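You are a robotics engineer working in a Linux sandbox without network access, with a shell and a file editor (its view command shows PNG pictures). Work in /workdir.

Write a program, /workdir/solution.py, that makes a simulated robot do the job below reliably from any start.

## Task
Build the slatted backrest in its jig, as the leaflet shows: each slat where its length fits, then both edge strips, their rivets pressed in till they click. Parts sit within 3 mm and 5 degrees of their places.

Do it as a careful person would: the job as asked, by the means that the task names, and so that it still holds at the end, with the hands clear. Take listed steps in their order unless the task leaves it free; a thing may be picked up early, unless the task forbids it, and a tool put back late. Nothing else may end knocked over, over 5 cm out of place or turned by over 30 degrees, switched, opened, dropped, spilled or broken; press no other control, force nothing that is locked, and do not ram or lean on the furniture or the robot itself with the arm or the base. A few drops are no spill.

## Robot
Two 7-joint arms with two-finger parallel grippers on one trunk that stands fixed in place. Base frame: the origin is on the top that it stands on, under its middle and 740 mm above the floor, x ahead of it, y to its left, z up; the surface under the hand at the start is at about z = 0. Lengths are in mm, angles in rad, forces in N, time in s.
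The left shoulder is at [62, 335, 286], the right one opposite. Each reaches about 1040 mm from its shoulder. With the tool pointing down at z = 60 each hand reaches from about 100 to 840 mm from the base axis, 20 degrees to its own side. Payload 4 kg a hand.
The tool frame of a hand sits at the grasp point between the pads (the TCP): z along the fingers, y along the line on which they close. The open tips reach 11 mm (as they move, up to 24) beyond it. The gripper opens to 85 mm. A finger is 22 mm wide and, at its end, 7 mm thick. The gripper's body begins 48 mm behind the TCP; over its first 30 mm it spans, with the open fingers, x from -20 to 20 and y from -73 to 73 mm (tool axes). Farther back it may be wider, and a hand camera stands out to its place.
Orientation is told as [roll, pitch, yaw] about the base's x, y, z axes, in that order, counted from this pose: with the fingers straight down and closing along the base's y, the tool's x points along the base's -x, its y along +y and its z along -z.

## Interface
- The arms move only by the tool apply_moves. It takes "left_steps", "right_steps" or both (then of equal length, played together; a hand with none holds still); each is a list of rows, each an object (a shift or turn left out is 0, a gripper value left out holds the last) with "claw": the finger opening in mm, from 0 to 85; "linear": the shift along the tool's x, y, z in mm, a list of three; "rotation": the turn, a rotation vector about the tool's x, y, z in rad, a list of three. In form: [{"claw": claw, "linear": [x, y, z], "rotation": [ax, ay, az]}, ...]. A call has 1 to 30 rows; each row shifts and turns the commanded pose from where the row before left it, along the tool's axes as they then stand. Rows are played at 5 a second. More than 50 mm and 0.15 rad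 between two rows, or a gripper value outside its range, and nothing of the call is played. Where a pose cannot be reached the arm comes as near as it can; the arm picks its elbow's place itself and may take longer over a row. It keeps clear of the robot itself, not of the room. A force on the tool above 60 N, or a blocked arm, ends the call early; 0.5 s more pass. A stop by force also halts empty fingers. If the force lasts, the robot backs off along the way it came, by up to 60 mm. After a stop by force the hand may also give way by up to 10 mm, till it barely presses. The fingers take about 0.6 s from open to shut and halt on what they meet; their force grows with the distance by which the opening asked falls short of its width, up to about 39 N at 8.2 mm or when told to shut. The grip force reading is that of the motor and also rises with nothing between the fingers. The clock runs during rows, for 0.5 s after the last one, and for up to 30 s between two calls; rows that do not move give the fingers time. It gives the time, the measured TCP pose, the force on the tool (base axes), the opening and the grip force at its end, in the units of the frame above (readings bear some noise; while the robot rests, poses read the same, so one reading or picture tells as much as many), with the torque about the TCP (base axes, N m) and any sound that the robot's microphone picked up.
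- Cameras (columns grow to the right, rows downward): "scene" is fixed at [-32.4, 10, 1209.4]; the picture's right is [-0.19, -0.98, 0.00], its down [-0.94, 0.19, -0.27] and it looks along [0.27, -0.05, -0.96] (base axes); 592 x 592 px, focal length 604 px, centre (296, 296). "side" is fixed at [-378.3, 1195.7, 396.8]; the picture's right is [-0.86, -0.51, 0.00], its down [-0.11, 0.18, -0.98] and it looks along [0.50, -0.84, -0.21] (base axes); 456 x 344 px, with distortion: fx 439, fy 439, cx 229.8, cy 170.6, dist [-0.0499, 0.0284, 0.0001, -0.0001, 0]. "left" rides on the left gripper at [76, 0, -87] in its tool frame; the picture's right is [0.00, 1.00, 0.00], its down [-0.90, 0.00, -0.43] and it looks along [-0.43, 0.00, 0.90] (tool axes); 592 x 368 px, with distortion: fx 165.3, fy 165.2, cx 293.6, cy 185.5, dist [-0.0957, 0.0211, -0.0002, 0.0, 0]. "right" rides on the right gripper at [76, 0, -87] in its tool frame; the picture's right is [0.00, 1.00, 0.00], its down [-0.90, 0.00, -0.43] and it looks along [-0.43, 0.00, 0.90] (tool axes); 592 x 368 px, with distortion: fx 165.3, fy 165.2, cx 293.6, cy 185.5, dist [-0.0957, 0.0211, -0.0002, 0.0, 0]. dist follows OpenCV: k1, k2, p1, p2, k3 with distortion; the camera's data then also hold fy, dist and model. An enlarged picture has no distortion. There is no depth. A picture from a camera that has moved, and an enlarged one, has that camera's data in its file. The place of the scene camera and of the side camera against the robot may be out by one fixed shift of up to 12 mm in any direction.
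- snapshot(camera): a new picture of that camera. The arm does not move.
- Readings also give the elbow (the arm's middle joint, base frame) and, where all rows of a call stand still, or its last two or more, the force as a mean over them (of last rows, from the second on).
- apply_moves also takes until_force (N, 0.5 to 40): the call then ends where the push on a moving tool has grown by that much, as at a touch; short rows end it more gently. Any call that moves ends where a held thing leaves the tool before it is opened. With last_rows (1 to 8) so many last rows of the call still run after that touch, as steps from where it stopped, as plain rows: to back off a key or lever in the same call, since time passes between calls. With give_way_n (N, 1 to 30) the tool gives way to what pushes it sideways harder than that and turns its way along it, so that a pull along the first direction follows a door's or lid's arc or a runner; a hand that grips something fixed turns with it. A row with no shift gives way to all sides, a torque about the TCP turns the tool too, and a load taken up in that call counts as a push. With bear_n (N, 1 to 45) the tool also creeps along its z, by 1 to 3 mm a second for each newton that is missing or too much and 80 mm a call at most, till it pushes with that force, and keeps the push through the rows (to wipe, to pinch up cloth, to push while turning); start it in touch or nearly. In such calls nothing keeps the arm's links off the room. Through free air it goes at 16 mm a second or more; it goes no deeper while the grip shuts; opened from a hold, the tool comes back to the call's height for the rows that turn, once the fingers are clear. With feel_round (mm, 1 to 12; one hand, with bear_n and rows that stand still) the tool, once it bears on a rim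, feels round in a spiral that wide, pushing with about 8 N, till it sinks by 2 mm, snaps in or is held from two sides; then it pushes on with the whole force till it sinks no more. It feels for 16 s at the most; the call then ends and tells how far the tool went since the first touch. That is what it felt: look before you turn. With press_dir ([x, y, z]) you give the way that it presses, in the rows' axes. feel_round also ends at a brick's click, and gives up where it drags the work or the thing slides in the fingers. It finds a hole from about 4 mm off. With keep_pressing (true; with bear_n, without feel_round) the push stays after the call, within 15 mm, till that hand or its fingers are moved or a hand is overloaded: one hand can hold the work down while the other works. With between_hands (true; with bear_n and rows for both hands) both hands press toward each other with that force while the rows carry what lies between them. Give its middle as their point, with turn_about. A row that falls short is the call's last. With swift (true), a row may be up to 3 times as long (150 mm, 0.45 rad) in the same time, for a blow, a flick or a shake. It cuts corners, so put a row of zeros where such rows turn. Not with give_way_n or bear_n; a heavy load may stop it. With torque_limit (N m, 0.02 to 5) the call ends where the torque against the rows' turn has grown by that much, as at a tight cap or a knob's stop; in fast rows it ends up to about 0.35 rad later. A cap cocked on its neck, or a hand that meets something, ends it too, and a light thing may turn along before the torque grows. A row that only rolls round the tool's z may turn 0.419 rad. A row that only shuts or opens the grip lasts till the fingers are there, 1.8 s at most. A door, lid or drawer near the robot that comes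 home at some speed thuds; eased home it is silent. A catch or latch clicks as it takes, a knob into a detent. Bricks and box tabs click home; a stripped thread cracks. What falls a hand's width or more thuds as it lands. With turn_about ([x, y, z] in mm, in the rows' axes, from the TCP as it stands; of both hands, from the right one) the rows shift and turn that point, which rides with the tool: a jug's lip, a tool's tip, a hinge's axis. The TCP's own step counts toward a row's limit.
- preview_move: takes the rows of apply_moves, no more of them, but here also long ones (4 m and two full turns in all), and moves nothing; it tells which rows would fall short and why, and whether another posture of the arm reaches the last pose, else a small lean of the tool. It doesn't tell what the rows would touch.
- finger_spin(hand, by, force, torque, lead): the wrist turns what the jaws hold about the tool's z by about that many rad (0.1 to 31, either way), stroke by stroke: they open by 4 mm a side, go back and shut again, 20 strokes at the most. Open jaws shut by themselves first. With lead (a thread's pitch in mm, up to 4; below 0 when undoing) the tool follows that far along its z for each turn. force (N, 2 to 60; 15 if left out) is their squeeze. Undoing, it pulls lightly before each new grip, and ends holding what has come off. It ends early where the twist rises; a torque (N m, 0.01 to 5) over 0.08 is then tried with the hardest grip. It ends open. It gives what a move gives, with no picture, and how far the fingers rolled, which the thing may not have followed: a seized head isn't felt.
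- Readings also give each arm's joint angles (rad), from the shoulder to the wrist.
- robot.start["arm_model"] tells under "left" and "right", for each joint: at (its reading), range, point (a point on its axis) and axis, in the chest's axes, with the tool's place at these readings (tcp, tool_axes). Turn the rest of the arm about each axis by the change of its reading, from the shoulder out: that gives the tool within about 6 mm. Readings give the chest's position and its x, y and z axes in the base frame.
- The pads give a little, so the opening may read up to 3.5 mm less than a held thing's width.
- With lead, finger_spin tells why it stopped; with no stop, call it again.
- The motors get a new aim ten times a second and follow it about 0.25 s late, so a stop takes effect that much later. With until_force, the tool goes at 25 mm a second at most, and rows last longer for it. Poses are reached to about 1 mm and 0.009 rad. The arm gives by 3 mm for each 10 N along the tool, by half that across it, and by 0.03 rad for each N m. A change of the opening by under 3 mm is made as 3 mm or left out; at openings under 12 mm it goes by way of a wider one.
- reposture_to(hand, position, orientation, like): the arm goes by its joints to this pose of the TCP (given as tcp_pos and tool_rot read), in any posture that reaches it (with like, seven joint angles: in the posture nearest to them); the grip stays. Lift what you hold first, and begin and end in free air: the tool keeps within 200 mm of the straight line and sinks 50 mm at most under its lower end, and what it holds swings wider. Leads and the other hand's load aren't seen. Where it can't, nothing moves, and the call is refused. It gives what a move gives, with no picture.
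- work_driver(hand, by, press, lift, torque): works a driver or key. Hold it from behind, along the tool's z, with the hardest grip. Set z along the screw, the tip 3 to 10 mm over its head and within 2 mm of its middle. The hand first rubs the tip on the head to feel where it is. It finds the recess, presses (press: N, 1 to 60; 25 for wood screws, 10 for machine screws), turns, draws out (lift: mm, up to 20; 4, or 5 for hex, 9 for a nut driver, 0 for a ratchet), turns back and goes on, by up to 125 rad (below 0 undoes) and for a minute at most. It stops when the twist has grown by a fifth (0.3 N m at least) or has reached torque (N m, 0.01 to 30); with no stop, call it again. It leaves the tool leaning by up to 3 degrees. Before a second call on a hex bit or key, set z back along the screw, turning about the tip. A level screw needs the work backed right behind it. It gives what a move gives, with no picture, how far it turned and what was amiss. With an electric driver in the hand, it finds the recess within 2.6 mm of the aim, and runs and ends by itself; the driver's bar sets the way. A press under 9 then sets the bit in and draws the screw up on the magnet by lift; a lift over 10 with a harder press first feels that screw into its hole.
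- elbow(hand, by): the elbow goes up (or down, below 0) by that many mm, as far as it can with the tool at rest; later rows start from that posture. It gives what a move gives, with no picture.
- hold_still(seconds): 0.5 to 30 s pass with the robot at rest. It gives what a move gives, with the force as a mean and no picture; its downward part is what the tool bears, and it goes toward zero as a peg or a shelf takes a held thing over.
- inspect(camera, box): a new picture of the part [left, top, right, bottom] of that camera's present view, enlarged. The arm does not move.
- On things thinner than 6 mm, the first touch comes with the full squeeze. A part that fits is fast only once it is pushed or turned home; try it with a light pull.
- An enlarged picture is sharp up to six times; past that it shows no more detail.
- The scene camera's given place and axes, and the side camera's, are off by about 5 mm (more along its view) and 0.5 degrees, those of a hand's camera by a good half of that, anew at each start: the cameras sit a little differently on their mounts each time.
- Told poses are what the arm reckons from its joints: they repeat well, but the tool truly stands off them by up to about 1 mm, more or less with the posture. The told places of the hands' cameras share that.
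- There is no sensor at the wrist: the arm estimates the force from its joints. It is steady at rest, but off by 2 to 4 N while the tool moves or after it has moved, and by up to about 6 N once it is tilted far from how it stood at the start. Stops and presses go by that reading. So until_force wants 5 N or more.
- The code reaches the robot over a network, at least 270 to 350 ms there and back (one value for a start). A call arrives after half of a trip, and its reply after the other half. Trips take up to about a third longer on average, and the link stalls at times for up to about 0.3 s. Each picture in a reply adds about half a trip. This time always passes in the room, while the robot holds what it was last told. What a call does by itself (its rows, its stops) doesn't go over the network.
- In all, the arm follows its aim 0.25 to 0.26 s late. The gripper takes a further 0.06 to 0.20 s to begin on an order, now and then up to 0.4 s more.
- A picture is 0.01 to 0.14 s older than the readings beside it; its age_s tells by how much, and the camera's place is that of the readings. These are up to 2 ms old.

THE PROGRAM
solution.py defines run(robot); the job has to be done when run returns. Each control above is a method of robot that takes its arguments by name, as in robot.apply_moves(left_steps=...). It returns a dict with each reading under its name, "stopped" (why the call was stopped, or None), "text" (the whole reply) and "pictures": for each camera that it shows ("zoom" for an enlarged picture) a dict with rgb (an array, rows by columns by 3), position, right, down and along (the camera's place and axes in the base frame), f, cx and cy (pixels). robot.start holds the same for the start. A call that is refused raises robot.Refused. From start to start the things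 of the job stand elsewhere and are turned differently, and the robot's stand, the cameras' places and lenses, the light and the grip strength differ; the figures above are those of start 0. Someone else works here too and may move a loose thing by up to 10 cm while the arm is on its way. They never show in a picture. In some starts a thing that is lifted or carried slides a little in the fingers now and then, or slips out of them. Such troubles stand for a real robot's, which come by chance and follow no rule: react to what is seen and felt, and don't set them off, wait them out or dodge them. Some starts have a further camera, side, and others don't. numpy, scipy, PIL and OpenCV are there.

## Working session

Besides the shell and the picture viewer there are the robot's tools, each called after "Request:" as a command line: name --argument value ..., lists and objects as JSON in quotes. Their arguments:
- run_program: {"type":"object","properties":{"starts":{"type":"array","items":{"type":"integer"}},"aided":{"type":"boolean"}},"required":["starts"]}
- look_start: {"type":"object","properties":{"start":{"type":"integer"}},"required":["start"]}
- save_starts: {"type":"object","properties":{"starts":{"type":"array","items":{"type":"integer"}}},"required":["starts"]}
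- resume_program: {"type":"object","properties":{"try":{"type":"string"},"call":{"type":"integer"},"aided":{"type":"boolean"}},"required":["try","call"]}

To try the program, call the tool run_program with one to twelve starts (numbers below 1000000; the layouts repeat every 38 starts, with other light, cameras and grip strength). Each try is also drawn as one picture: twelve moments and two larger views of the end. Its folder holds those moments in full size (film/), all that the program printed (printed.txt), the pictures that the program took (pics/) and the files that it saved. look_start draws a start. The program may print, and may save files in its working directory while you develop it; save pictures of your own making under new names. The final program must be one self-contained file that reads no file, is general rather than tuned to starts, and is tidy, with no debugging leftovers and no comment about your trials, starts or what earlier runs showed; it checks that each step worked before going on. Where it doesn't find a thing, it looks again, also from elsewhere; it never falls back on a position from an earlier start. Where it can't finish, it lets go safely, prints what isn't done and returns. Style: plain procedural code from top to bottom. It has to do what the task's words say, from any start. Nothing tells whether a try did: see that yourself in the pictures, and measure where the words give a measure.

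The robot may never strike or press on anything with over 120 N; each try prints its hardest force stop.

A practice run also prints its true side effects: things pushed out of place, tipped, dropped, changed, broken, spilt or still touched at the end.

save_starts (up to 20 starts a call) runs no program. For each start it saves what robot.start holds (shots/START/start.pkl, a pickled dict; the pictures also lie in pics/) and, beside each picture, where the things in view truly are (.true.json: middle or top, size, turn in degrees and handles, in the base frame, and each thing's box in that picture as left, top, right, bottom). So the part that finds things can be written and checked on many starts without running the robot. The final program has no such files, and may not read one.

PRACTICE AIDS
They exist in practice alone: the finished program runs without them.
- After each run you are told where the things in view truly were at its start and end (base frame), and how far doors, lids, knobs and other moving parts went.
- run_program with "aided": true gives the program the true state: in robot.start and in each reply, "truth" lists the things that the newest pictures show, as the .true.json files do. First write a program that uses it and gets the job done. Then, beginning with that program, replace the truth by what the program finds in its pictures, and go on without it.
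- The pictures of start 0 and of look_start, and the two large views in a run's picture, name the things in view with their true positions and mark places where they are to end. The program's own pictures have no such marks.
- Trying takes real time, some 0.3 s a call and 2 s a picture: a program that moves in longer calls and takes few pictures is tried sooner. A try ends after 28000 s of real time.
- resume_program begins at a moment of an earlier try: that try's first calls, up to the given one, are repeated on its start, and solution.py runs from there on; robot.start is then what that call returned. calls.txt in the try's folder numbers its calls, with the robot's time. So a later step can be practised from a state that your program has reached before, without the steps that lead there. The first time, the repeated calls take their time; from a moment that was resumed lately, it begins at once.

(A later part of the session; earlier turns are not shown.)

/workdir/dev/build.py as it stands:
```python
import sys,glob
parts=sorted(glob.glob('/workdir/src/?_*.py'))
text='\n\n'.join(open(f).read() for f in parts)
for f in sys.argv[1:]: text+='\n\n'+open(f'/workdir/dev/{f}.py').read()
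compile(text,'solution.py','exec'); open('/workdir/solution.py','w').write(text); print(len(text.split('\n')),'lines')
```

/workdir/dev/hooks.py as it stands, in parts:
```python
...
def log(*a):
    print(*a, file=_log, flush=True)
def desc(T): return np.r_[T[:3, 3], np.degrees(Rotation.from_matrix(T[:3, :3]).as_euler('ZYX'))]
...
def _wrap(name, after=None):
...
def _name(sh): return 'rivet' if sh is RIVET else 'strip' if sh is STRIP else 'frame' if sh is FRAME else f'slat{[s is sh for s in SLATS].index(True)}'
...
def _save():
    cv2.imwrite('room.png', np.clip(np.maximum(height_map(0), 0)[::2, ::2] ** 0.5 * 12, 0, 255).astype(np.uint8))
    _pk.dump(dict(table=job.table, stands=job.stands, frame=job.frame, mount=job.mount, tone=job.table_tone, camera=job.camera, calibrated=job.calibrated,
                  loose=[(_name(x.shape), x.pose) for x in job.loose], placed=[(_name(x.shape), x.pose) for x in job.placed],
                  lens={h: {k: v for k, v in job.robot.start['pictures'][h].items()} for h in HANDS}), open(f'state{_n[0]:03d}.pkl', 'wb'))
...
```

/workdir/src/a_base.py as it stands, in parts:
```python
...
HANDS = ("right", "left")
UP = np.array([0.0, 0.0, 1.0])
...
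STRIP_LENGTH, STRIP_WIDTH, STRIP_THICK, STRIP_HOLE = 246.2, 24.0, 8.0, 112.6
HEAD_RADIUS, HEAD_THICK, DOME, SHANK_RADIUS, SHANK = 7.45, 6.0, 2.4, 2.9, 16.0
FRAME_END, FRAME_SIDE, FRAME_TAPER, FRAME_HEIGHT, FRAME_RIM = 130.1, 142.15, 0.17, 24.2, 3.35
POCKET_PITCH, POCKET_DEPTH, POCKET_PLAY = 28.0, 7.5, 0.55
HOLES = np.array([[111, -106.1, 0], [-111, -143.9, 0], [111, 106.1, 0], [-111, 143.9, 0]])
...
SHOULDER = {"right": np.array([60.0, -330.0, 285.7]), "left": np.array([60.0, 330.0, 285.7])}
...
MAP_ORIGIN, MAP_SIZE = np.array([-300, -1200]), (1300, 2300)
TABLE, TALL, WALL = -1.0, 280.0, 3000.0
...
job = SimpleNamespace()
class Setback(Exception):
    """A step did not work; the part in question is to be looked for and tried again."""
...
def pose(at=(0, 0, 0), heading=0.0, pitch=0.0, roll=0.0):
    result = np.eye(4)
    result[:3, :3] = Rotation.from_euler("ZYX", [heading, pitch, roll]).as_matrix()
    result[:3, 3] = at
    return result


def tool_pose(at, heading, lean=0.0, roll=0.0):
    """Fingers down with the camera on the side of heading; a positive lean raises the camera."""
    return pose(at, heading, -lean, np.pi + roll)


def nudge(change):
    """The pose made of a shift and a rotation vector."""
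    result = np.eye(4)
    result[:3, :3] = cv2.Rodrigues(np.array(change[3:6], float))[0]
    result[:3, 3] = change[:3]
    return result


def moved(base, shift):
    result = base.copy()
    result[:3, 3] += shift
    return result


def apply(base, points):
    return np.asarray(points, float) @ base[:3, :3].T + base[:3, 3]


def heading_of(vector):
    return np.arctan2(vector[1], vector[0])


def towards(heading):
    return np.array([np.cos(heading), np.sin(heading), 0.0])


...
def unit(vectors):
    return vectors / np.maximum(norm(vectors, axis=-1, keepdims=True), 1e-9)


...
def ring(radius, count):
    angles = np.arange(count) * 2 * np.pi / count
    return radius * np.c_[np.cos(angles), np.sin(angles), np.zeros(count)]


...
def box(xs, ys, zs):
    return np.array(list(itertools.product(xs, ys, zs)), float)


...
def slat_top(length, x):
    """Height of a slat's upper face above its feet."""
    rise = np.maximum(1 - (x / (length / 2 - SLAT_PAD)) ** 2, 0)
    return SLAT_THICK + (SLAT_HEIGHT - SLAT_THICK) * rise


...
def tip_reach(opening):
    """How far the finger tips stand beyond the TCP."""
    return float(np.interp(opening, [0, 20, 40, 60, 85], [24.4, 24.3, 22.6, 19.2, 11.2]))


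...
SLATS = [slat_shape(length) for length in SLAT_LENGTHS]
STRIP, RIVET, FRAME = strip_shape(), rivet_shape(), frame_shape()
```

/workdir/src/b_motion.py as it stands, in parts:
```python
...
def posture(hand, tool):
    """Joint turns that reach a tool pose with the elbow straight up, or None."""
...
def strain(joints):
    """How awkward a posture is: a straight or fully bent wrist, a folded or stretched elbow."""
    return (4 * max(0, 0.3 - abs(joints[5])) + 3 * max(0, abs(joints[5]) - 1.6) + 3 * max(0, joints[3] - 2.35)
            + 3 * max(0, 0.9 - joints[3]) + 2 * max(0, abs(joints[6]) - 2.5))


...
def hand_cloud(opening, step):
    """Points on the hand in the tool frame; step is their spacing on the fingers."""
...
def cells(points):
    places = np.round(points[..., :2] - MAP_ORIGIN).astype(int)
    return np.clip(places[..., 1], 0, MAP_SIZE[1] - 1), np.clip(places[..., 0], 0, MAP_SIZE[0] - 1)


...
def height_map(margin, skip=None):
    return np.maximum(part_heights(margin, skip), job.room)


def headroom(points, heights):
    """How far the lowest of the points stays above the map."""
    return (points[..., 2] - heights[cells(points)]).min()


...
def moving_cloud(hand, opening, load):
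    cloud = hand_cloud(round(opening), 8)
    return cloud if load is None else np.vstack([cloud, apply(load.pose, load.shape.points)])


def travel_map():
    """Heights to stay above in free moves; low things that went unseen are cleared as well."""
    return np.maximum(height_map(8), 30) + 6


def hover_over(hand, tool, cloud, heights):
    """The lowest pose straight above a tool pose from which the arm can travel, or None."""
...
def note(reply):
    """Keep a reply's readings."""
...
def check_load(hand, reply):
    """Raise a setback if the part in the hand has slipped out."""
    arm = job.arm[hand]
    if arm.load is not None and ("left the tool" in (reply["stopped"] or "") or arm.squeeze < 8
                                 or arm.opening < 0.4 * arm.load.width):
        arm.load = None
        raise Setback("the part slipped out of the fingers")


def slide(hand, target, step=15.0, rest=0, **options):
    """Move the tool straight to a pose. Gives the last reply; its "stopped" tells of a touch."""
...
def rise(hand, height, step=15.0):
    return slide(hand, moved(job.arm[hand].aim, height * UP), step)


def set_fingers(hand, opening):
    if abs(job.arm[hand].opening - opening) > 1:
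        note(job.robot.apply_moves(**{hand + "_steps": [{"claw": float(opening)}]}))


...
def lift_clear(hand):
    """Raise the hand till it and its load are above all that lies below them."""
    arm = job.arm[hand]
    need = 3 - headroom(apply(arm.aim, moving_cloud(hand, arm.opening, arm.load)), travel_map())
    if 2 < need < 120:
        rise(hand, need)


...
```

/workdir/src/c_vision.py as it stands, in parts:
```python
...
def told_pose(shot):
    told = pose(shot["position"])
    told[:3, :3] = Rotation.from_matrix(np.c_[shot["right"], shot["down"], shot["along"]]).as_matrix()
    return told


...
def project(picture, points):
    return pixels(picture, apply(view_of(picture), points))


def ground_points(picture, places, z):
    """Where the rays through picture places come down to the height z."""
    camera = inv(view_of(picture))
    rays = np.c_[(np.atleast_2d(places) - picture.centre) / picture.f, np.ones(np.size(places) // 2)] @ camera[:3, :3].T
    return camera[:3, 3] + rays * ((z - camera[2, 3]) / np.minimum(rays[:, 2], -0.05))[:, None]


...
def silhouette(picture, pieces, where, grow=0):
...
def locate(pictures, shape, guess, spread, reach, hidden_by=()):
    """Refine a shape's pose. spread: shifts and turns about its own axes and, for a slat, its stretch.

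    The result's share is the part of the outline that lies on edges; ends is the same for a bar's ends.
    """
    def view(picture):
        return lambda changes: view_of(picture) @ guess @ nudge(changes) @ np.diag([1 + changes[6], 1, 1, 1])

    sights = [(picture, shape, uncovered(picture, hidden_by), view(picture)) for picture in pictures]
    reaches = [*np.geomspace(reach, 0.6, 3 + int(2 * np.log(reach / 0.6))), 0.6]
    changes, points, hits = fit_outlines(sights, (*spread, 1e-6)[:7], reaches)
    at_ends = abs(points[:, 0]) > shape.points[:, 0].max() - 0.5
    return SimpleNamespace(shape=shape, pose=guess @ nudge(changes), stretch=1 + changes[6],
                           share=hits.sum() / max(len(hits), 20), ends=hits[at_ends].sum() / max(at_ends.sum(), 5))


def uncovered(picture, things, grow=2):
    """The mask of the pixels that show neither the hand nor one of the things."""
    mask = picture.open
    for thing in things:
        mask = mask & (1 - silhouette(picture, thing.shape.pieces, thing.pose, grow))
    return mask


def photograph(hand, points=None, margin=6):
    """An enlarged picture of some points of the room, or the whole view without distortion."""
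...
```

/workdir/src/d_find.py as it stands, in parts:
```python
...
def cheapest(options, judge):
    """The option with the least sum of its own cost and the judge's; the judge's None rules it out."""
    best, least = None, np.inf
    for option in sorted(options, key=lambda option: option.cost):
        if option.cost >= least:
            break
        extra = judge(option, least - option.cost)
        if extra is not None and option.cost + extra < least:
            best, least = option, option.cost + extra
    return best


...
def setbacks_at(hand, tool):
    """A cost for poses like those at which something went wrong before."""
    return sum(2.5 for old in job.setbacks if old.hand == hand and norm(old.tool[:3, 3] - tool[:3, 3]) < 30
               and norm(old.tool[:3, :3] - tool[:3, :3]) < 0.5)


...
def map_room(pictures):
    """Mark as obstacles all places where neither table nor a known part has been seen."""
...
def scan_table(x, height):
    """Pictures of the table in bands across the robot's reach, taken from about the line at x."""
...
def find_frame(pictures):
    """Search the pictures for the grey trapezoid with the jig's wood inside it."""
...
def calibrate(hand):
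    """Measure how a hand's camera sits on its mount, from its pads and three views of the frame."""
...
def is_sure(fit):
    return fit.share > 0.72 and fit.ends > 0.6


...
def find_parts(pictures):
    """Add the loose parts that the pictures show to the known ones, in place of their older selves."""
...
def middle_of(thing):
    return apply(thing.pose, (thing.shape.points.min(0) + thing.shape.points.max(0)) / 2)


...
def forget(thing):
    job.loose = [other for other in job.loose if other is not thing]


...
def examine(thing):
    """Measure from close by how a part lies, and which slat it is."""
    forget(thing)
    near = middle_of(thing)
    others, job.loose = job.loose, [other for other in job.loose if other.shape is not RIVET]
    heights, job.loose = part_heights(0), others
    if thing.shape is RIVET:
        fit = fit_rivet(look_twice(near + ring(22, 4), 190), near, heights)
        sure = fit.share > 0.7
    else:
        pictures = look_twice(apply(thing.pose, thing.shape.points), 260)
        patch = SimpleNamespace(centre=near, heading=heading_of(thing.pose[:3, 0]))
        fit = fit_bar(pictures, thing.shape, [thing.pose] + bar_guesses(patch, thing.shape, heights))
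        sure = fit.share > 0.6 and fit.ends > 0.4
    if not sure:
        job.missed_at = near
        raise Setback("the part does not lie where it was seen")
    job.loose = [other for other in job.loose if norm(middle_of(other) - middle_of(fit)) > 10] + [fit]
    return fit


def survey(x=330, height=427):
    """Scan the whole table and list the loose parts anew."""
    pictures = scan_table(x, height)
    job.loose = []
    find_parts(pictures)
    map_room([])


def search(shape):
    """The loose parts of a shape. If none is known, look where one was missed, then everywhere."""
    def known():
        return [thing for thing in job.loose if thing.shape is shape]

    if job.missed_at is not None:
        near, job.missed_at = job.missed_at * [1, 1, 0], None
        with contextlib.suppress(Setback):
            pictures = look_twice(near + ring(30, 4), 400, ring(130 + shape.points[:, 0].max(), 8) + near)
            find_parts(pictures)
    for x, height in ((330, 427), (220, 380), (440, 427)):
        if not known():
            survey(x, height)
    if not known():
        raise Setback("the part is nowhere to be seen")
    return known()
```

```bash
cd /workdir && cat > src/e_grips.py <<'EOF'
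# ---------------------------------------------------------------------------------- choosing grips

def seating_grips(thing):
    """Grips with which a part can go straight into its seat."""
    shape, grips = thing.shape, []
    if shape is RIVET:
        # The head sits at the finger tips, and the shank slants out of them toward the camera.
        axis = thing.pose[:3, 0]
        for slant, offset, spare in itertools.product(np.radians((24, 28, 32, 36, 40)), (0, 2, 4, 6), (11, 7, 4)):
            lean = np.arccos(np.clip(-axis[2], -1, 1)) - slant
            if lean < 1.1:
                tool = tool_pose(thing.pose[:3, 3], heading_of(axis), lean) @ pose((offset, 0, 2.5 - tip_reach(shape.width)))
                cost = 0.3 * ((11 + offset) * np.sin(slant) - 4) + 4 * max(0, lean - 0.95)
                grips.append(SimpleNamespace(cost=cost + 3 / spare, tool=tool, opening=shape.width + spare))
    elif thing.pose[2, 2] > 0.9:
        # Only the thin finger tips fit between the slats, and beside a strip they must stay above the rim.
        for side, lean, offset, spare in itertools.product((0, np.pi), (0, 0.15, -0.15, 0.3, -0.3), (12, 25, 0, 40, -15),
                                                           (13, 8, 5)):
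            if shape is STRIP:
                top, bite = STRIP_THICK, 3.7 - 11 * abs(lean)
            else:
                top = slat_top(shape.length, offset)
                bite = 6.5 - 8 * abs(lean - slat_top(shape.length, offset + 1) + top)
            if bite > 2:
                tips = thing.pose @ pose(heading=side) @ tool_pose((offset, 0, top - bite), 0, lean)
                cost = abs(offset - 12) / 20 + 5 * abs(lean)
                grips.append(SimpleNamespace(cost=cost + 3 / spare, tool=tips @ pose((0, 0, -tip_reach(shape.width))),
                                             opening=shape.width + spare))
    return grips


def shifting_grips(thing):
    """Grips with which a part can at least be lifted and laid down elsewhere."""
    if thing.shape is RIVET:
        upright = abs(thing.pose[2, 0]) > 0.8
        holds = [(0 if upright else 1.5 * abs(np.sin(turn)) + abs(np.sin(2 * turn)), RIVET.points, turn)
                 for turn in np.arange(16) * np.pi / 8]
    else:
        holds = [(abs(piece[:, 0].mean()) / 20, piece, turn) for piece in thing.shape.pieces for turn in (0, np.pi)]
    grips = []
    for cost, piece, turn in holds:
        points, heading = apply(thing.pose, piece), heading_of(thing.pose[:3, 0]) + turn
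        across = points @ towards(heading + np.pi / 2)
        contact = (points[across < across.min() + 0.7].mean(0) + points[across > across.max() - 0.7].mean(0)) / 2
        for lean in (0, 0.3, -0.3, 0.55, -0.55):
            tips = tool_pose(contact, heading, lean)
            for offset, bite, spare in itertools.product((0, 4, -4, 7.5, -7.5), (5.5, 3.5, 2), (11, 7, 4)):
                width = np.ptp(across)
                tool = moved(tips, offset * tips[:3, 0] + (bite - tip_reach(width)) * tips[:3, 2])
                grips.append(SimpleNamespace(cost=cost + abs(lean) + abs(offset) / 10 + 3 / bite + 3 / spare, tool=tool,
                                             opening=width + spare))
    return grips


def obstacles(skip=None):
    """Height maps for work close to things, each with the cost of being clear by no more than its margin."""
    return SimpleNamespace(near=[(cost, height_map(margin, skip)) for cost, margin in ((0, 4), (0.6, 2), (1.5, 1))],
                           travel=travel_map())


def pose_cost(hand, tool, opening, load, maps):
    """The cost of lowering a hand into a pose from above, or None if that cannot be done."""
    joints = posture(hand, tool)
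    if joints is None:
        return None
    points = apply(tool, hand_cloud(round(opening), 2))
    tightness = next((cost for cost, heights in maps.near if headroom(points, heights) > 1.2), None)
    if tightness is None or hover_over(hand, tool, moving_cloud(hand, opening, load), maps.travel) is None:
        return None
    return tightness + strain(joints) + setbacks_at(hand, tool)


def best_seating(hand, load, seat, maps):
    """The best tool pose that has a held part over its seat; its goal is the part's pose in the frame."""
    options = []
    for turn in np.arange(24) * np.pi / 12 if seat.shape is RIVET else (0, np.pi):
        goal = pose(seat.local[:3, 3], turn) @ pose(-seat.local[:3, 3]) @ seat.local
        tool = job.frame @ moved(goal, (SHANK if seat.shape is RIVET else 14) * UP) @ inv(load.pose)
        # A rivet's tip shows best against the length of the strip.
        cost = 0.4 * (1 + np.sign(goal[0, 3]) * -np.cos(heading_of(job.frame[:3, :3].T @ tool[:3, 0]))) * (seat.shape is RIVET)
        options.append(SimpleNamespace(cost=cost, hand=hand, tool=tool, goal=goal))
    return cheapest(options, lambda option, allowed: pose_cost(hand, option.tool, load.shape.width, load, maps))


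def best_grip(thing, grips, maps, seat=None):
    """The best of some grips for either hand, or None. With a seat, the hand must get there as well."""
    def judge(grip, allowed):
        cost = pose_cost(grip.hand, grip.tool, grip.opening, None, maps)
        if cost is None or seat is None or cost >= allowed:
            return cost
        seating = best_seating(grip.hand, SimpleNamespace(shape=thing.shape, pose=inv(grip.tool) @ thing.pose), seat, maps)
        return None if seating is None else cost + seating.total

    return cheapest([SimpleNamespace(hand=hand, **vars(grip)) for grip in grips for hand in job.calibrated], judge)


# ----------------------------------------------------------------------------- taking and putting

def look_again(hand, thing):
    """Measure a part once more from right above it; gives the level move that it needs against its known pose."""
    if thing.shape is RIVET:
        picture = photograph(hand, thing.pose[:3, 3] + ring(25, 4))
        fit = locate([picture], RIVET, thing.pose, (1.5, 1.5, 1.5, 1e-6, 0.05, 0.05), 3)
        # One picture hardly tells the distance, but the rivet's height is known.
        fit.pose[:3, 3] = ground_points(picture, project(picture, fit.pose[:3, 3]), thing.pose[2, 3])[0]
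    else:
        pictures = [photograph(hand, bar_end(thing.shape, thing.pose, side)) for side in (-1, 1)]
        fit = locate(pictures, thing.shape, thing.pose, (2, 2, 1, 0.01, 0.005, 0.01), 4)
    if fit.share < 0.55 or (thing.shape is not RIVET and fit.ends < 0.3):
        raise Setback("the part does not lie where it was seen")
    turn = Rotation.from_matrix(fit.pose[:3, :3] @ thing.pose[:3, :3].T).as_rotvec()[2]
    return pose(fit.pose[:3, 3], turn) @ pose(-thing.pose[:3, 3])


def bar_end(shape, where, side):
    return apply(where, box(side * (shape.length / 2 + np.array([-35, 20])), (-24, 24), [0]))


def take(thing, grip):
    """Grip a part and lift it."""
    hand, arm = grip.hand, job.arm[grip.hand]
    job.attempt = grip
    lift_clear(hand)
    set_fingers(hand, grip.opening)
    travel(hand, hover_over(hand, grip.tool, moving_cloud(hand, grip.opening, None), travel_map()))
    job.missed_at = middle_of(thing)
    forget(thing)
    tool = look_again(hand, thing) @ grip.tool
    steer(hand, moved(tool, (arm.tool[2, 3] - tool[2, 3]) * UP))
    lower(hand, arm.tool[2, 3] - tool[2, 3])
    if arm.tool[2, 3] > tool[2, 3] + 2.5:
        raise Setback("the fingers came down on something")
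    note(job.robot.apply_moves(**{hand + "_steps": [{"claw": 0.0}]}))
    if arm.opening < 3.5 or arm.squeeze < 10:
        raise Setback("the fingers found nothing")
    arm.load = SimpleNamespace(shape=thing.shape, pose=inv(grip.tool) @ thing.pose, width=arm.opening)
    job.missed_at = None
    lift_clear(hand)


def release(hand, spare):
    """Open the fingers just enough, and give the part that they held with its pose in the room."""
    arm = job.arm[hand]
    part = SimpleNamespace(shape=arm.load.shape, pose=arm.tool @ arm.load.pose, share=0.0, ends=0.0)
    arm.load = None
    note(job.robot.apply_moves(**{hand + "_steps": [{"claw": float(arm.opening + spare)}, {}]}))
    return part


def attitudes(hand):
    """The best ways to hold the hand while it lays its part on the table, with the TCP over the origin."""
    arm, options = job.arm[hand], []
    cloud = hand_cloud(round(arm.opening + 7), 2)
    for lean, roll in itertools.product(np.arange(-0.6, 1.01, 0.05), (0, 0.2, -0.2, 0.5, -0.5, 1, -1, 1.15, -1.15)):
        tool = tool_pose((0, 0, 0), 0, lean, roll)
        part = tool @ arm.load.pose
        heights = apply(part, arm.load.shape.points)[:, 2]
        height = 0.6 - min(apply(tool, cloud)[:, 2].min(), heights.min() + 1)
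        if arm.load.shape is RIVET:
            askew = 2 * abs(np.arcsin(np.clip(-part[2, 0], -1, 1)) - 0.15)
        else:
            askew = 3 * np.arccos(np.clip(abs(part[2, 2]) if arm.load.shape is STRIP else part[2, 2], -1, 1))
        cost = askew + 0.1 * (heights.mean() + height) + 0.2 * (heights.min() + height) + 0.3 * abs(lean)
        options.append(SimpleNamespace(cost=cost, tool=moved(tool, height * UP), part=moved(part, height * UP)))
    return sorted(options, key=lambda option: option.cost)[:3]


def set_down(hand):
    """Lay the part in the hand on a free spot, as well as can be for taking it again."""
    arm, maps, spacious = job.arm[hand], obstacles(), height_map(20)
    shape, ways, options = arm.load.shape, attitudes(hand), []
    for way, heading in itertools.product(ways, np.arange(12) * np.pi / 6):
        for spot in box(np.arange(60, 620, 35), SHOULDER[hand][1] + np.arange(-525, 526, 35), [0]):
            cost = way.cost + norm(spot[:2] - job.frame[:2, 3]) / 150 + norm(spot[:2] - arm.tool[:2, 3]) / 600
            if spacious[cells(spot)] <= TABLE:
                options.append(SimpleNamespace(cost=cost, hand=hand, way=way, spot=spot, heading=heading))

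    def judge(option, allowed):
        place = pose(option.spot, option.heading)
        option.tool, part = place @ option.way.tool, place @ option.way.part
        if spacious[cells(apply(part, shape.points))].max() > TABLE:
            return None
        cost = pose_cost(hand, option.tool, arm.opening + 7, arm.load, maps)
        for error in (-0.4, 0.4) if shape is RIVET else (0,):
            if cost is not None and cost < allowed:
                lying = SimpleNamespace(shape=shape, pose=pose([*part[:2, 3], HEAD_RADIUS * (shape is RIVET)],
                                                               heading_of(part[:3, 0]) + error))
                grip = best_grip(lying, [g for g in seating_grips(lying) if g.opening > shape.width + 10 and g.cost < 2.4], maps)
                cost += 4 if grip is None else grip.total - grip.cost
        return cost

    job.attempt = spot = cheapest(options, judge)
    if spot is None:
        raise Setback("there is no free spot on the table")
    travel(hand, hover_over(hand, spot.tool, moving_cloud(hand, arm.opening, arm.load), maps.travel))
    lower(hand, arm.tool[2, 3] - spot.tool[2, 3])
    part = release(hand, 7)
    job.loose.append(part)
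    slide(hand, moved(arm.aim, -30 * unit(arm.aim[:3, 2] * [1, 1, 0.3 if abs(arm.aim[2, 1]) > 0.6 else 1])), 6)
    lift_clear(hand)
EOF
cat > src/f_seats.py <<'EOF'
# -------------------------------------------------------------------------------- slats and strips

def list_seats():
    """The seats of the slats, the strips and the rivets, each with its part's pose in the frame."""
    def seat(name, shape, local):
        return SimpleNamespace(name=name, shape=shape, local=local, pose=job.frame @ local)

    slats = [seat(f"slat {k + 1}", SLATS[k], pose((POCKET_PITCH * (3 - k), 0, -POCKET_DEPTH), np.pi / 2)) for k in range(7)]
    strips = [seat(f"strip {k + 1}", STRIP, pose((first + second) / 2, heading_of(first - second)))
              for k, (first, second) in enumerate((HOLES[:2], HOLES[2:]))]
    rivets = [seat(f"rivet {k + 1}", RIVET, pose(hole + (STRIP_THICK + HEAD_THICK / 2) * UP, 0, np.pi / 2))
              for k, hole in enumerate(HOLES)]
    return slats, strips, rivets


def sight_bar(hand, shape, guess, goal):
    """Measure a bar and the frame in close pictures of the bar's ends and of those of its goal."""
    pictures = [photograph(hand, np.vstack([bar_end(shape, where, side) for where in (guess, job.frame @ goal)]))
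                for side in (-1, 1)]
    bar = locate(pictures, shape, guess, (2, 1, 1.5, 0.02, 0.02, 0.01), 3)
    if not is_sure(bar):
        wide = photograph(hand, apply(guess, shape.points))
        rough = locate([wide], shape, guess, (8, 4, 6, 0.1, 0.1, 0.05), 14)
        bar = max(bar, locate(pictures, shape, rough.pose, (2, 1, 1.5, 0.02, 0.02, 0.01), 3), key=lambda fit: fit.share)
    frame = locate(pictures, FRAME, job.frame, (1.5, 1.5, 1, 0.002, 0.002, 0.005), 2.5, job.placed + [bar])
    if bar.share < 0.5:
        raise Setback("the part is not seen where it should be")
    return bar.pose, frame.pose


def misfit(shape, where, goal):
    """How far a bar's ends lie from those of its goal, at the most: sideways or along, and in height."""
    ends = box((-shape.length / 2, shape.length / 2), [0], [0])
    errors = apply(where, ends) - apply(goal, ends)
    return abs(errors[:, :2]).max(), abs(errors[:, 2]).max()


def line_up(hand, goal, height):
    """Steer the bar in the hand to some height straight above its goal; gives how far off it was."""
    arm = job.arm[hand]
    bar, frame = sight_bar(hand, arm.load.shape, arm.tool @ arm.load.pose, goal)
    arm.load.pose = inv(arm.tool) @ bar
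    steer(hand, frame @ moved(goal, height * UP) @ inv(arm.load.pose))
    return misfit(arm.load.shape, inv(frame) @ bar, goal)[0]


def lay_bar(hand, seat, goal):
    """Lower the bar in the hand into its seat, let go of it and check how it lies."""
    arm, shape = job.arm[hand], seat.shape
    height = POCKET_DEPTH + 3 if shape is not STRIP else FRAME_RIM + 3
    line_up(hand, goal, arm.tool[2, 3] - (job.frame @ goal @ inv(arm.load.pose))[2, 3])
    lower(hand, (arm.tool @ arm.load.pose)[2, 3] - (job.frame @ goal)[2, 3] - height)
    for shift in [(0, 0, 0), *ring(0.9, 4)]:
        for _ in range(3):
            if line_up(hand, moved(goal, shift), height) < 0.6:
                break
        touch(hand, height + 5)
        bar, frame = sight_bar(hand, shape, arm.tool @ arm.load.pose, goal)
        arm.load.pose = inv(arm.tool) @ bar
        aside, above = misfit(shape, inv(frame) @ bar, goal)
        if above < 2.5 and aside < (1.2 if shape is STRIP else 2):
            break
        rise(hand, height)
    else:
        raise Setback("the part does not go into its seat")
    part = release(hand, 4 if shape is STRIP else 2.5)
    job.loose.append(part)
    rise(hand, 15, 5)
    part.pose, frame = sight_bar(hand, shape, part.pose, goal)
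    aside, above = misfit(shape, inv(frame) @ part.pose, goal)
    if above > 2 or aside > (1.4 if shape is STRIP else 2):
        raise Setback("the part does not lie in its seat")
    forget(part)


# ------------------------------------------------------------------------------------------ rivets

def sight_rivet(hand, seat):
    """Measure the rivet in the hand and its hole in one picture; gives the picture and the hole's middle."""
    arm = job.arm[hand]
    strip = min((thing for thing in job.placed if thing.shape is STRIP),
                key=lambda thing: norm(thing.pose[:3, 3] - seat.pose[:3, 3]))
    hole = apply(strip.pose, [np.sign(apply(inv(strip.pose), seat.pose[:3, 3])[0]) * STRIP_HOLE, 0, STRIP_THICK])
    guess = arm.tool @ arm.load.pose
    picture = photograph(hand, np.vstack([apply(guess, RIVET.points), hole + ring(15, 8)]))
    picture.open |= silhouette(picture, RIVET.pieces[1:], guess, 12)
    fits = []
    for slant in (0, 0.25, -0.25, 0.5, -0.5):
        slid = arm.tool @ pose(arm.load.pose[:3, 3], 0, slant) @ pose(-arm.load.pose[:3, 3]) @ arm.load.pose
        fits.append(locate([picture], RIVET, slid, (1.5, 1.5, 1.5, 1e-6, 0.1, 0.1), 3))
        if fits[-1].share > 0.75:
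            break
    rivet = max(fits, key=lambda fit: fit.share)
    if rivet.share < 0.5:
        raise Setback("the rivet does not sit in the fingers as it should")
    arm.load.pose = inv(arm.tool) @ rivet.pose
    seen = locate([picture], STRIP, strip.pose, (1.5, 1.5, 0.01, 0.002, 0.002, 0.005), 3, [rivet])
    return picture, apply(seen.pose @ inv(strip.pose), hole)


def insert_rivet(hand, seat):
    """Stand the rivet in the hand in its hole. A touch beside the hole shows where its tip truly is."""
    arm, tip = job.arm[hand], np.array([HEAD_THICK / 2 + SHANK, 0, 0])
    for height in (15, 6):
        _, hole = sight_rivet(hand, seat)
        rivet = arm.tool @ arm.load.pose
        beside = 7 * unit(arm.tool[:3, 1] * [1, 1, 0])
        beside *= np.sign(beside @ (job.frame[:3, 3] - hole))
        upright = nudge(np.r_[0, 0, 0, np.cross(rivet[:3, 0], -UP)])
        steer(hand, pose(hole + beside + height * UP) @ upright @ pose(-apply(rivet, tip)) @ arm.tool)
    if not touch(hand, 12):
        raise Setback("the rivet's tip does not find the strip")
    surface = arm.tool[2, 3]
    for _ in range(4):
        picture, hole = sight_rivet(hand, seat)
        standing = ground_points(picture, project(picture, apply(arm.tool @ arm.load.pose, tip)), hole[2])[0]
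        target = moved(arm.tool, hole - standing + 2.5 * UP)
        rise(hand, 2.5)
        steer(hand, target)
        touch(hand, 2.5 + 12)
        if surface - arm.tool[2, 3] > 4.5:
            break
    else:
        raise Setback("the rivet does not go into its hole")
    part = release(hand, 8)
    job.missed_at = part.pose[:3, 3]
    slide(hand, moved(arm.aim, 10 * UP - 15 * arm.aim[:3, 2]), 6)
    lift_clear(hand)
    picture = photograph(hand, seat.pose[:3, 3] + ring(25, 4))
    fit = locate([picture], RIVET, moved(seat.pose, hole - seat.pose[:3, 3] + 5.5 * UP), (3, 0.7, 0.7, 1e-6, 0.05, 0.05), 4)
    if fit.share < 0.5:
        raise Setback("the rivet does not stand in its hole")
    job.missed_at = None


def press_rivet(seat):
    """Push a rivet that stands in its hole home with the shut finger tips, till it clicks."""
    top = seat.pose[:3, 3] + (HEAD_THICK / 2 + DOME) * UP
    options = [SimpleNamespace(cost=4 * abs(lean), hand=hand, tool=tool_pose(top, heading, lean) @ pose((0, 0, -tip_reach(0))))
               for hand in job.calibrated for heading in np.arange(16) * np.pi / 8 for lean in (0, 0.18, -0.18, 0.36, -0.36)]
    maps = obstacles(seat)
    job.attempt = push = cheapest(options, lambda option, allowed: pose_cost(option.hand, option.tool, 0, None, maps))
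    if push is None:
        raise Setback("no hand reaches the rivet")
    hand, arm = push.hand, job.arm[push.hand]
    lift_clear(hand)
    set_fingers(hand, 0)
    travel(hand, hover_over(hand, push.tool, moving_cloud(hand, 0, None), maps.travel))
    clicks = job.clicks
    lower(hand, arm.tool[2, 3] - push.tool[2, 3] - 12)
    idle = note(job.robot.hold_still(seconds=0.5))[hand + "_contact_force"][2]
    touch(hand, 16)
    for _ in range(16):
        if job.clicks > clicks or arm.force[2] - idle > 49:
            break
        slide(hand, moved(arm.aim, -2.5 * UP), rest=1)
    slide(hand, moved(arm.aim, (arm.tool[2, 3] - arm.aim[2, 3] + 15) * UP), 6)
    if job.clicks == clicks:
        raise Setback("the rivet did not click")
    seat.clicked = True
EOF
cat > src/z_run.py <<'EOF'
# ---------------------------------------------------------------------------------------- the job

def begin(robot):
    """Raise both hands, map the table, find the frame, calibrate the cameras and list the parts."""
    vars(job).update(robot=robot, arm={hand: SimpleNamespace(load=None) for hand in HANDS}, camera={}, table_tone={},
                     mount={hand: np.eye(4) for hand in HANDS}, calibrated=[], frame=None, loose=[], placed=[],
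                     attempt=None, setbacks=[], missed_at=None, blanks=[], parking=False, clicks=0,
                     stands=list(SHOULDER.values()), table=np.zeros((MAP_SIZE[1] // 4, MAP_SIZE[0] // 4), np.uint8))
    note(robot.start)
    pictures = []
    for hand in HANDS:
        arm = job.arm[hand]
        arm.aim = arm.tool
        job.camera[hand] = inv(arm.tool) @ told_pose(robot.start["pictures"][hand])
        job.stands.append(arm.tool[:3, 3])
        rise(hand, max(0, 340 - arm.tool[2, 3]), 30)
        pictures.append(photograph(hand))
    map_room(pictures)
    job.frame = find_frame(pictures)
    pictures = []
    for x in (330, 440):
        pictures += scan_table(x, 427)
        job.frame = find_frame(pictures)
        if job.frame is not None:
            break
    else:
        raise Setback("the frame is nowhere to be seen")
    find_parts(pictures)
    map_room([])
    for hand in HANDS[::-1] * 2:
        if hand not in job.calibrated and norm((job.frame[:3, 3] - SHOULDER[hand])[:2]) < 720:
            with contextlib.suppress(Setback):
                calibrate(hand)
    if not job.calibrated:
        raise Setback("no camera could be calibrated")
    job.loose = []
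    find_parts(pictures)
    map_room([])


def fill_seat(seat):
    """Fetch a part for a seat. Put it in, or first lay it down where it can be gripped better."""
    thing = min(search(seat.shape), key=lambda thing: norm(middle_of(thing) - seat.pose[:3, 3]) - 300 * is_sure(thing))
    if not is_sure(thing) or (thing.shape is not RIVET and thing.pose[2, 2] < 0.99):
        thing = examine(thing)
    if thing.shape is not seat.shape:
        raise Setback("it is another slat")
    maps = obstacles(thing)
    grip = best_grip(thing, seating_grips(thing), maps, seat)
    if grip is None or grip.total > 6:
        grip = best_grip(thing, shifting_grips(thing), maps)
        if grip is None:
            thing.share = 0.0
            raise Setback("no hand gets a grip on the part")
        take(thing, grip)
        set_down(grip.hand)
        return
    take(thing, grip)
    hand, load = grip.hand, job.arm[grip.hand].load
    job.attempt = seating = best_seating(hand, load, seat, maps)
    travel(hand, hover_over(hand, seating.tool, moving_cloud(hand, job.arm[hand].opening, load), maps.travel))
    if seat.shape is RIVET:
        insert_rivet(hand, seat)
    else:
        lay_bar(hand, seat, seating.goal)
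    job.placed.append(seat)


def recover():
    """After a setback: remember the pose that failed, lay down what is held and lift the hands."""
    for hand in HANDS * 2:
        if job.attempt is not None:
            job.setbacks.append(job.attempt)
            job.attempt = None
        with contextlib.suppress(Setback):
            lift_clear(hand)
            if job.arm[hand].load is not None:
                set_down(hand)


def work_through(seats, is_done, step):
    """Repeat a step on the first seat that is not done, with a limited number of tries for each."""
    for seat in seats:
        for _ in range(14):
            if is_done(seat):
                break
            job.attempt = None
            try:
                step(seat)
            except Setback as setback:
                job.trouble = f"{seat.name}: {setback}"
                recover()
        if not is_done(seat):
            raise Setback(job.trouble)


def is_filled(seat):
    return any(thing is seat for thing in job.placed)


def run(robot):
    try:
        begin(robot)
        slats, strips, rivets = list_seats()
        work_through(slats + strips + rivets, is_filled, fill_seat)
        work_through(rivets, lambda seat: hasattr(seat, "clicked"), press_rivet)
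        print("The backrest is built.")
    except Setback as setback:
        print("The backrest is not finished:", setback)
    for hand in HANDS:
        lift_clear(hand)
EOF
python - <<'EOF'
def sub(path, old, new, count=1):
    t=open(path).read(); assert old in t, (path, old); open(path,'w').write(t.replace(old,new,count))
sub('src/d_find.py','''            best, least = option, option.cost + extra
''','''            best = option
            best.total = least = option.cost + extra
''')
sub('src/b_motion.py','''        arm.load = None
        raise Setback("the part slipped''','''        job.missed_at, job.attempt, arm.load = (arm.tool @ arm.load.pose)[:3, 3], None, None
        raise Setback("the part slipped''')
sub('src/b_motion.py','''def set_fingers(''','''def steer(hand, tool):
    """Move the tool a short way till its readings agree with a pose."""
    arm = job.arm[hand]
    for _ in range(3):
        slide(hand, tool @ inv(arm.tool) @ arm.aim, 8)
        if norm(arm.tool[:3, 3] - tool[:3, 3]) < 0.25 and norm(arm.tool[:3, :3] - tool[:3, :3]) < 0.003:
            break


def lower(hand, depth):
    """Go down by some way, but stop at whatever is met."""
    slide(hand, moved(job.arm[hand].aim, -depth * UP), 5, until_force=10)


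def touch(hand, depth):
    """Go down slowly, by some way at the most; tells whether something was touched."""
    return bool(slide(hand, moved(job.arm[hand].aim, -depth * UP), 1.2, until_force=6)["stopped"])


def set_fingers(''')
sub('src/c_vision.py','''def uncovered(picture, things, grow=2):''','''def uncovered(picture, things):''')
sub('src/c_vision.py','''thing.pose, grow))''','''thing.pose, 1 + picture.f / 150))''')
sub('src/c_vision.py','''ends=hits[at_ends].sum() / max(at_ends.sum(), 5))''','''ends=1.0 if shape is RIVET else hits[at_ends].sum() / max(at_ends.sum(), 5))''')
sub('src/d_find.py','''        job.missed_at = near
        raise Setback("the part does not lie where it was seen")''','''        job.missed_at = near
        job.blanks.append(near)
        raise Setback("the part does not lie where it was seen")''')
sub('src/d_find.py','''        return [thing for thing in job.loose if thing.shape is shape]
''','''        return [thing for thing in job.loose if thing.shape is shape
                and (shape is not RIVET or all(norm(middle_of(thing) - blank) > 15 for blank in job.blanks))]
''')
sub('src/d_find.py','''            survey(x, height)
''','''            survey(x, height)
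        if not known():
            job.blanks = []
''')
EOF
cat >> dev/hooks.py <<'EOF'
def _fmt(o): return None if o is None else f"{o.hand} cost {o.cost:.1f}/{o.total:.1f} {desc(o.tool)} open {getattr(o,'opening',0):.0f}"
_locate = locate
def locate(pictures, shape, guess, spread, reach, hidden_by=()):
    r = _locate(pictures, shape, guess, spread, reach, hidden_by)
    _fits.append(([p.n for p in pictures], _name(shape), guess, r.pose, r.share, r.ends))
    if getattr(job, 'verbose', 0): log('    fit', _name(shape), 'pics', [p.n for p in pictures], desc(r.pose), 'moved', desc(inv(guess) @ r.pose), f'{r.share:.2f}/{r.ends:.2f}')
    return r
_fits = []
def _verbose(name, level):
    f = globals()[name]
    def g(*a, **k):
        old, job.verbose = getattr(job, 'verbose', 0), level
        try: return f(*a, **k)
        finally: job.verbose = old
    globals()[name] = g
for _f in ('look_again', 'sight_bar', 'sight_rivet', 'insert_rivet'): _verbose(_f, 1)
_wrap('examine', lambda r, t, x: log('examined', _name(r.shape), desc(r.pose), f'{r.share:.2f}/{r.ends:.2f}', 'cpu', round(t, 1)))
_wrap('take', lambda r, t, x, g: log('took', _name(x.shape), _fmt(g), 'width', job.arm[g.hand].opening, job.arm[g.hand].squeeze, 't', job.now))
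_wrap('set_down', lambda r, t, h: log('set down', _fmt(job.attempt), desc(job.loose[-1].pose), 'cpu', round(t, 1), 't', job.now))
_wrap('misfit', lambda r, t, sh, a, b: log('   misfit', np.array(r), desc(inv(b) @ a)))
_wrap('touch', lambda r, t, h, d: log('   touch', r, job.arm[h].tool[:3, 3], job.arm[h].force))
_wrap('press_rivet', lambda r, t, s: log('pressed', s.name, _fmt(job.attempt), 't', job.now))
_fill = fill_seat
def fill_seat(seat):
    log('==', seat.name, 'pic', _n[0], 'call', _calls[0], 't', job.now); _snap()
    try: _fill(seat)
    except Setback as e:
        log('!!!!', seat.name, e, 'pic', _n[0], 't', job.now); _events.append(f'{seat.name}: {e}'); raise
_events = []; _calls = [0]
def _snap():
    _save(); _pk.dump(_fits, open('fits.pkl', 'wb'))
    d = {k: v for k, v in vars(job).items() if k not in ('robot', 'room', 'room_for_links', 'attempt', 'loose', 'placed', 'setbacks')}
    d.update(loose=[dict(vars(x), shape=_name(x.shape)) for x in job.loose], placed=[x.name for x in job.placed],
             setbacks=[SimpleNamespace(hand=x.hand, tool=x.tool) for x in job.setbacks], lens=job.robot.start['pictures'], n=_n[0])
    _pk.dump(d, open(f'job{_calls[0]:04d}.pkl', 'wb'))
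class _Count:
    def __init__(s, r): s.__dict__['r'] = r
    def __getattr__(s, k):
        v = getattr(s.r, k)
        if k in ('start', 'Refused'): return v
        def g(*a, **kw):
            _calls[0] += 1
            try: return v(*a, **kw)
            except s.r.Refused as e: log('   refused', k, str(e)[:200]); raise
        return g
_run = run
def run(robot):
    t = _time.time()
    try: _run(_Count(robot))
    finally:
        _snap(); print('events', _events, 'clicks', job.clicks, round(_time.time() - t), 's real', round(_time.process_time()), 'cpu')
EOF
python dev/build.py hooks; head -5 runs/018_start1/calls.txt
```

```text
1714 lines
1 1.4 s apply_moves
2 1.7 s inspect
3 3.0 s apply_moves
4 3.4 s inspect
5 12.0 s reposture_to
```

Request:
run_program --starts '[0,2]'

```text
start 0: the program ran to its end; ended at 1083 s after 792 calls; force stops 1, the hardest at 60 N; side effects: none; picture: runs/019_start0/film.png
truly, at the start (base frame, mm): back slat middle [370.0, 209.0, 14.0], turned 0.0 degrees; back slat middle [363.0, 254.0, 14.0], turned -3.0 degrees; back slat middle [362.0, 321.0, 14.0], turned 2.0 degrees; back slat middle [356.0, 360.0, 14.0], turned 0.0 degrees; back slat middle [356.0, -290.0, 14.0], turned 0.0 degrees; back slat middle [339.0, -340.0, 14.0], turned -3.0 degrees; back slat middle [331.0, -401.0, 14.0], turned 0.0 degrees; edge strip middle [419.0, 425.0, 4.0], turned -78.0 degrees; edge strip middle [423.0, -502.0, 4.0], turned 121.0 degrees; push rivet middle [161.0, -254.0, 8.0], turned 143.0 degrees; push rivet middle [261.0, -265.0, 6.0], turned 45.0 degrees; push rivet middle [313.0, -213.0, 6.0], turned -47.0 degrees; push rivet middle [217.0, -235.0, 6.0], turned 130.0 degrees; leaflet middle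 [668.0, 67.0, 133.0], turned -90.0 degrees; backrest frame middle [361.0, -15.0, 19.0], turned -90.0 degrees
truly, at the end (base frame, mm): back slat middle [362.0, -15.0, 30.0], turned 90.0 degrees; back slat middle [277.0, -15.0, 30.0], turned -90.0 degrees; back slat middle [418.0, -15.0, 30.0], turned 90.0 degrees; back slat middle [334.0, -16.0, 30.0], turned -90.0 degrees; back slat middle [445.0, -15.0, 30.0], turned 90.0 degrees; back slat middle [306.0, -15.0, 30.0], turned -90.0 degrees; back slat middle [390.0, -15.0, 30.0], turned -90.0 degrees; edge strip middle [360.0, 109.0, 28.0], turned -100.0 degrees; edge strip middle [361.0, -140.0, 28.0], turned -80.0 degrees; push rivet middle [161.0, -254.0, 8.0], turned 143.0 degrees; push rivet middle [261.0, -265.0, 6.0], turned 45.0 degrees; push rivet middle [313.0, -213.0, 6.0], turned -47.0 degrees; push rivet middle [217.0, -235.0, 6.0], turned 130.0 degrees; backrest frame middle [361.0, -15.0, 19.0], turned -90.0 degrees; arm pad middle [326.0, 520.0, 14.0], turned -90.0 degrees; cross screwdriver middle [500.0, 627.0, 101.0], turned -90.0 degrees
The backrest is not finished: rivet 1: no hand gets a grip on the part
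events ['slat 4: the part does not go into its seat', 'strip 1: the fingers found nothing', 'strip 2: the part does not lie in its seat', 'rivet 1: the part does not lie where it was seen', 'rivet 1: the part does not lie where it was seen', 'rivet 1: the part does not lie where it was seen', 'rivet 1: no hand gets a grip on the part', 'rivet 1: no hand gets a grip on the part', 'rivet 1: no hand gets a grip on the part', 'rivet 1: no hand gets a grip on the part', 'rivet 1: no hand gets a grip on the part', 'rivet 1: no hand gets a grip on the part', 'rivet 1: no hand gets a grip on the part', 'rivet 1: no hand gets a grip on the part', 'rivet 1: no hand gets a grip on the part', 'rivet 1: no hand gets a grip on the part', 'rivet 1: no hand gets a grip on the part'] clicks 0 1090 s real 67 cpu

start 2: the program ran to its end; ended at 1453 s after 862 calls; force stops 0; side effects: none; picture: runs/019_start2/film.png
truly, at the start (base frame, mm): back slat middle [384.0, 206.0, 14.0], turned 0.0 degrees; back slat middle [328.0, 256.0, 14.0], turned 1.0 degrees; back slat middle [280.0, 300.0, 14.0], turned -1.0 degrees; back slat middle [354.0, 364.0, 14.0], turned 4.0 degrees; back slat middle [388.0, -292.0, 14.0], turned -180.0 degrees; back slat middle [356.0, -340.0, 14.0], turned 0.0 degrees; back slat middle [404.0, -400.0, 14.0], turned 171.0 degrees; edge strip middle [353.0, 435.0, 4.0], turned -81.0 degrees; edge strip middle [439.0, -534.0, 4.0], turned 107.0 degrees; push rivet middle [169.0, -21.0, 8.0], turned -151.0 degrees; push rivet middle [127.0, -82.0, 8.0], turned -115.0 degrees; push rivet middle [156.0, -203.0, 8.0], turned -114.0 degrees; push rivet middle [313.0, -214.0, 6.0], turned -91.0 degrees; backrest frame middle [361.0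, -15.0, 19.0], turned -90.0 degrees; leaflet middle [648.0, -20.0, 133.0], turned -96.0 degrees
truly, at the end (base frame, mm): back slat middle [362.0, -16.0, 30.0], turned 90.0 degrees; back slat middle [328.0, 256.0, 14.0], turned 1.0 degrees; back slat middle [418.0, -16.0, 30.0], turned -90.0 degrees; back slat middle [334.0, -15.0, 30.0], turned 90.0 degrees; back slat middle [446.0, -16.0, 30.0], turned -90.0 degrees; back slat middle [58.0, -121.0, 14.0], turned 86.0 degrees; back slat middle [390.0, -15.0, 30.0], turned 90.0 degrees; edge strip middle [353.0, 435.0, 4.0], turned -81.0 degrees; edge strip middle [439.0, -534.0, 4.0], turned 107.0 degrees; push rivet middle [169.0, -21.0, 8.0], turned -151.0 degrees; push rivet middle [127.0, -82.0, 8.0], turned -115.0 degrees; push rivet middle [156.0, -203.0, 8.0], turned -114.0 degrees; push rivet middle [313.0, -214.0, 6.0], turned -91.0 degrees; backrest frame middle [362.0, -16.0, 19.0], turned -90.0 degrees
truly, parts that move: way bar (green end pushed in: it drives in; red: o slides from -5 (shut) to 5 (open) mm: 5 at the start, 5 to 5 on the way, 5 at the end
The backrest is not finished: slat 6: the part does not lie where it was seen
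events ['slat 5: the part does not go into its seat', 'slat 5: the part does not go into its seat', 'slat 6: the part slipped out of the fingers', 'slat 6: the part does not lie where it was seen', 'slat 6: the part is nowhere to be seen', 'slat 6: the part is nowhere to be seen', 'slat 6: the part is nowhere to be seen', 'slat 6: the part does not lie where it was seen', 'slat 6: the part does not lie where it was seen', 'slat 6: no free route', 'slat 6: the part does not lie where it was seen', 'slat 6: the part does not lie where it was seen', 'slat 6: the part does not lie where it was seen'] clicks 0 1220 s real 82 cpu
```

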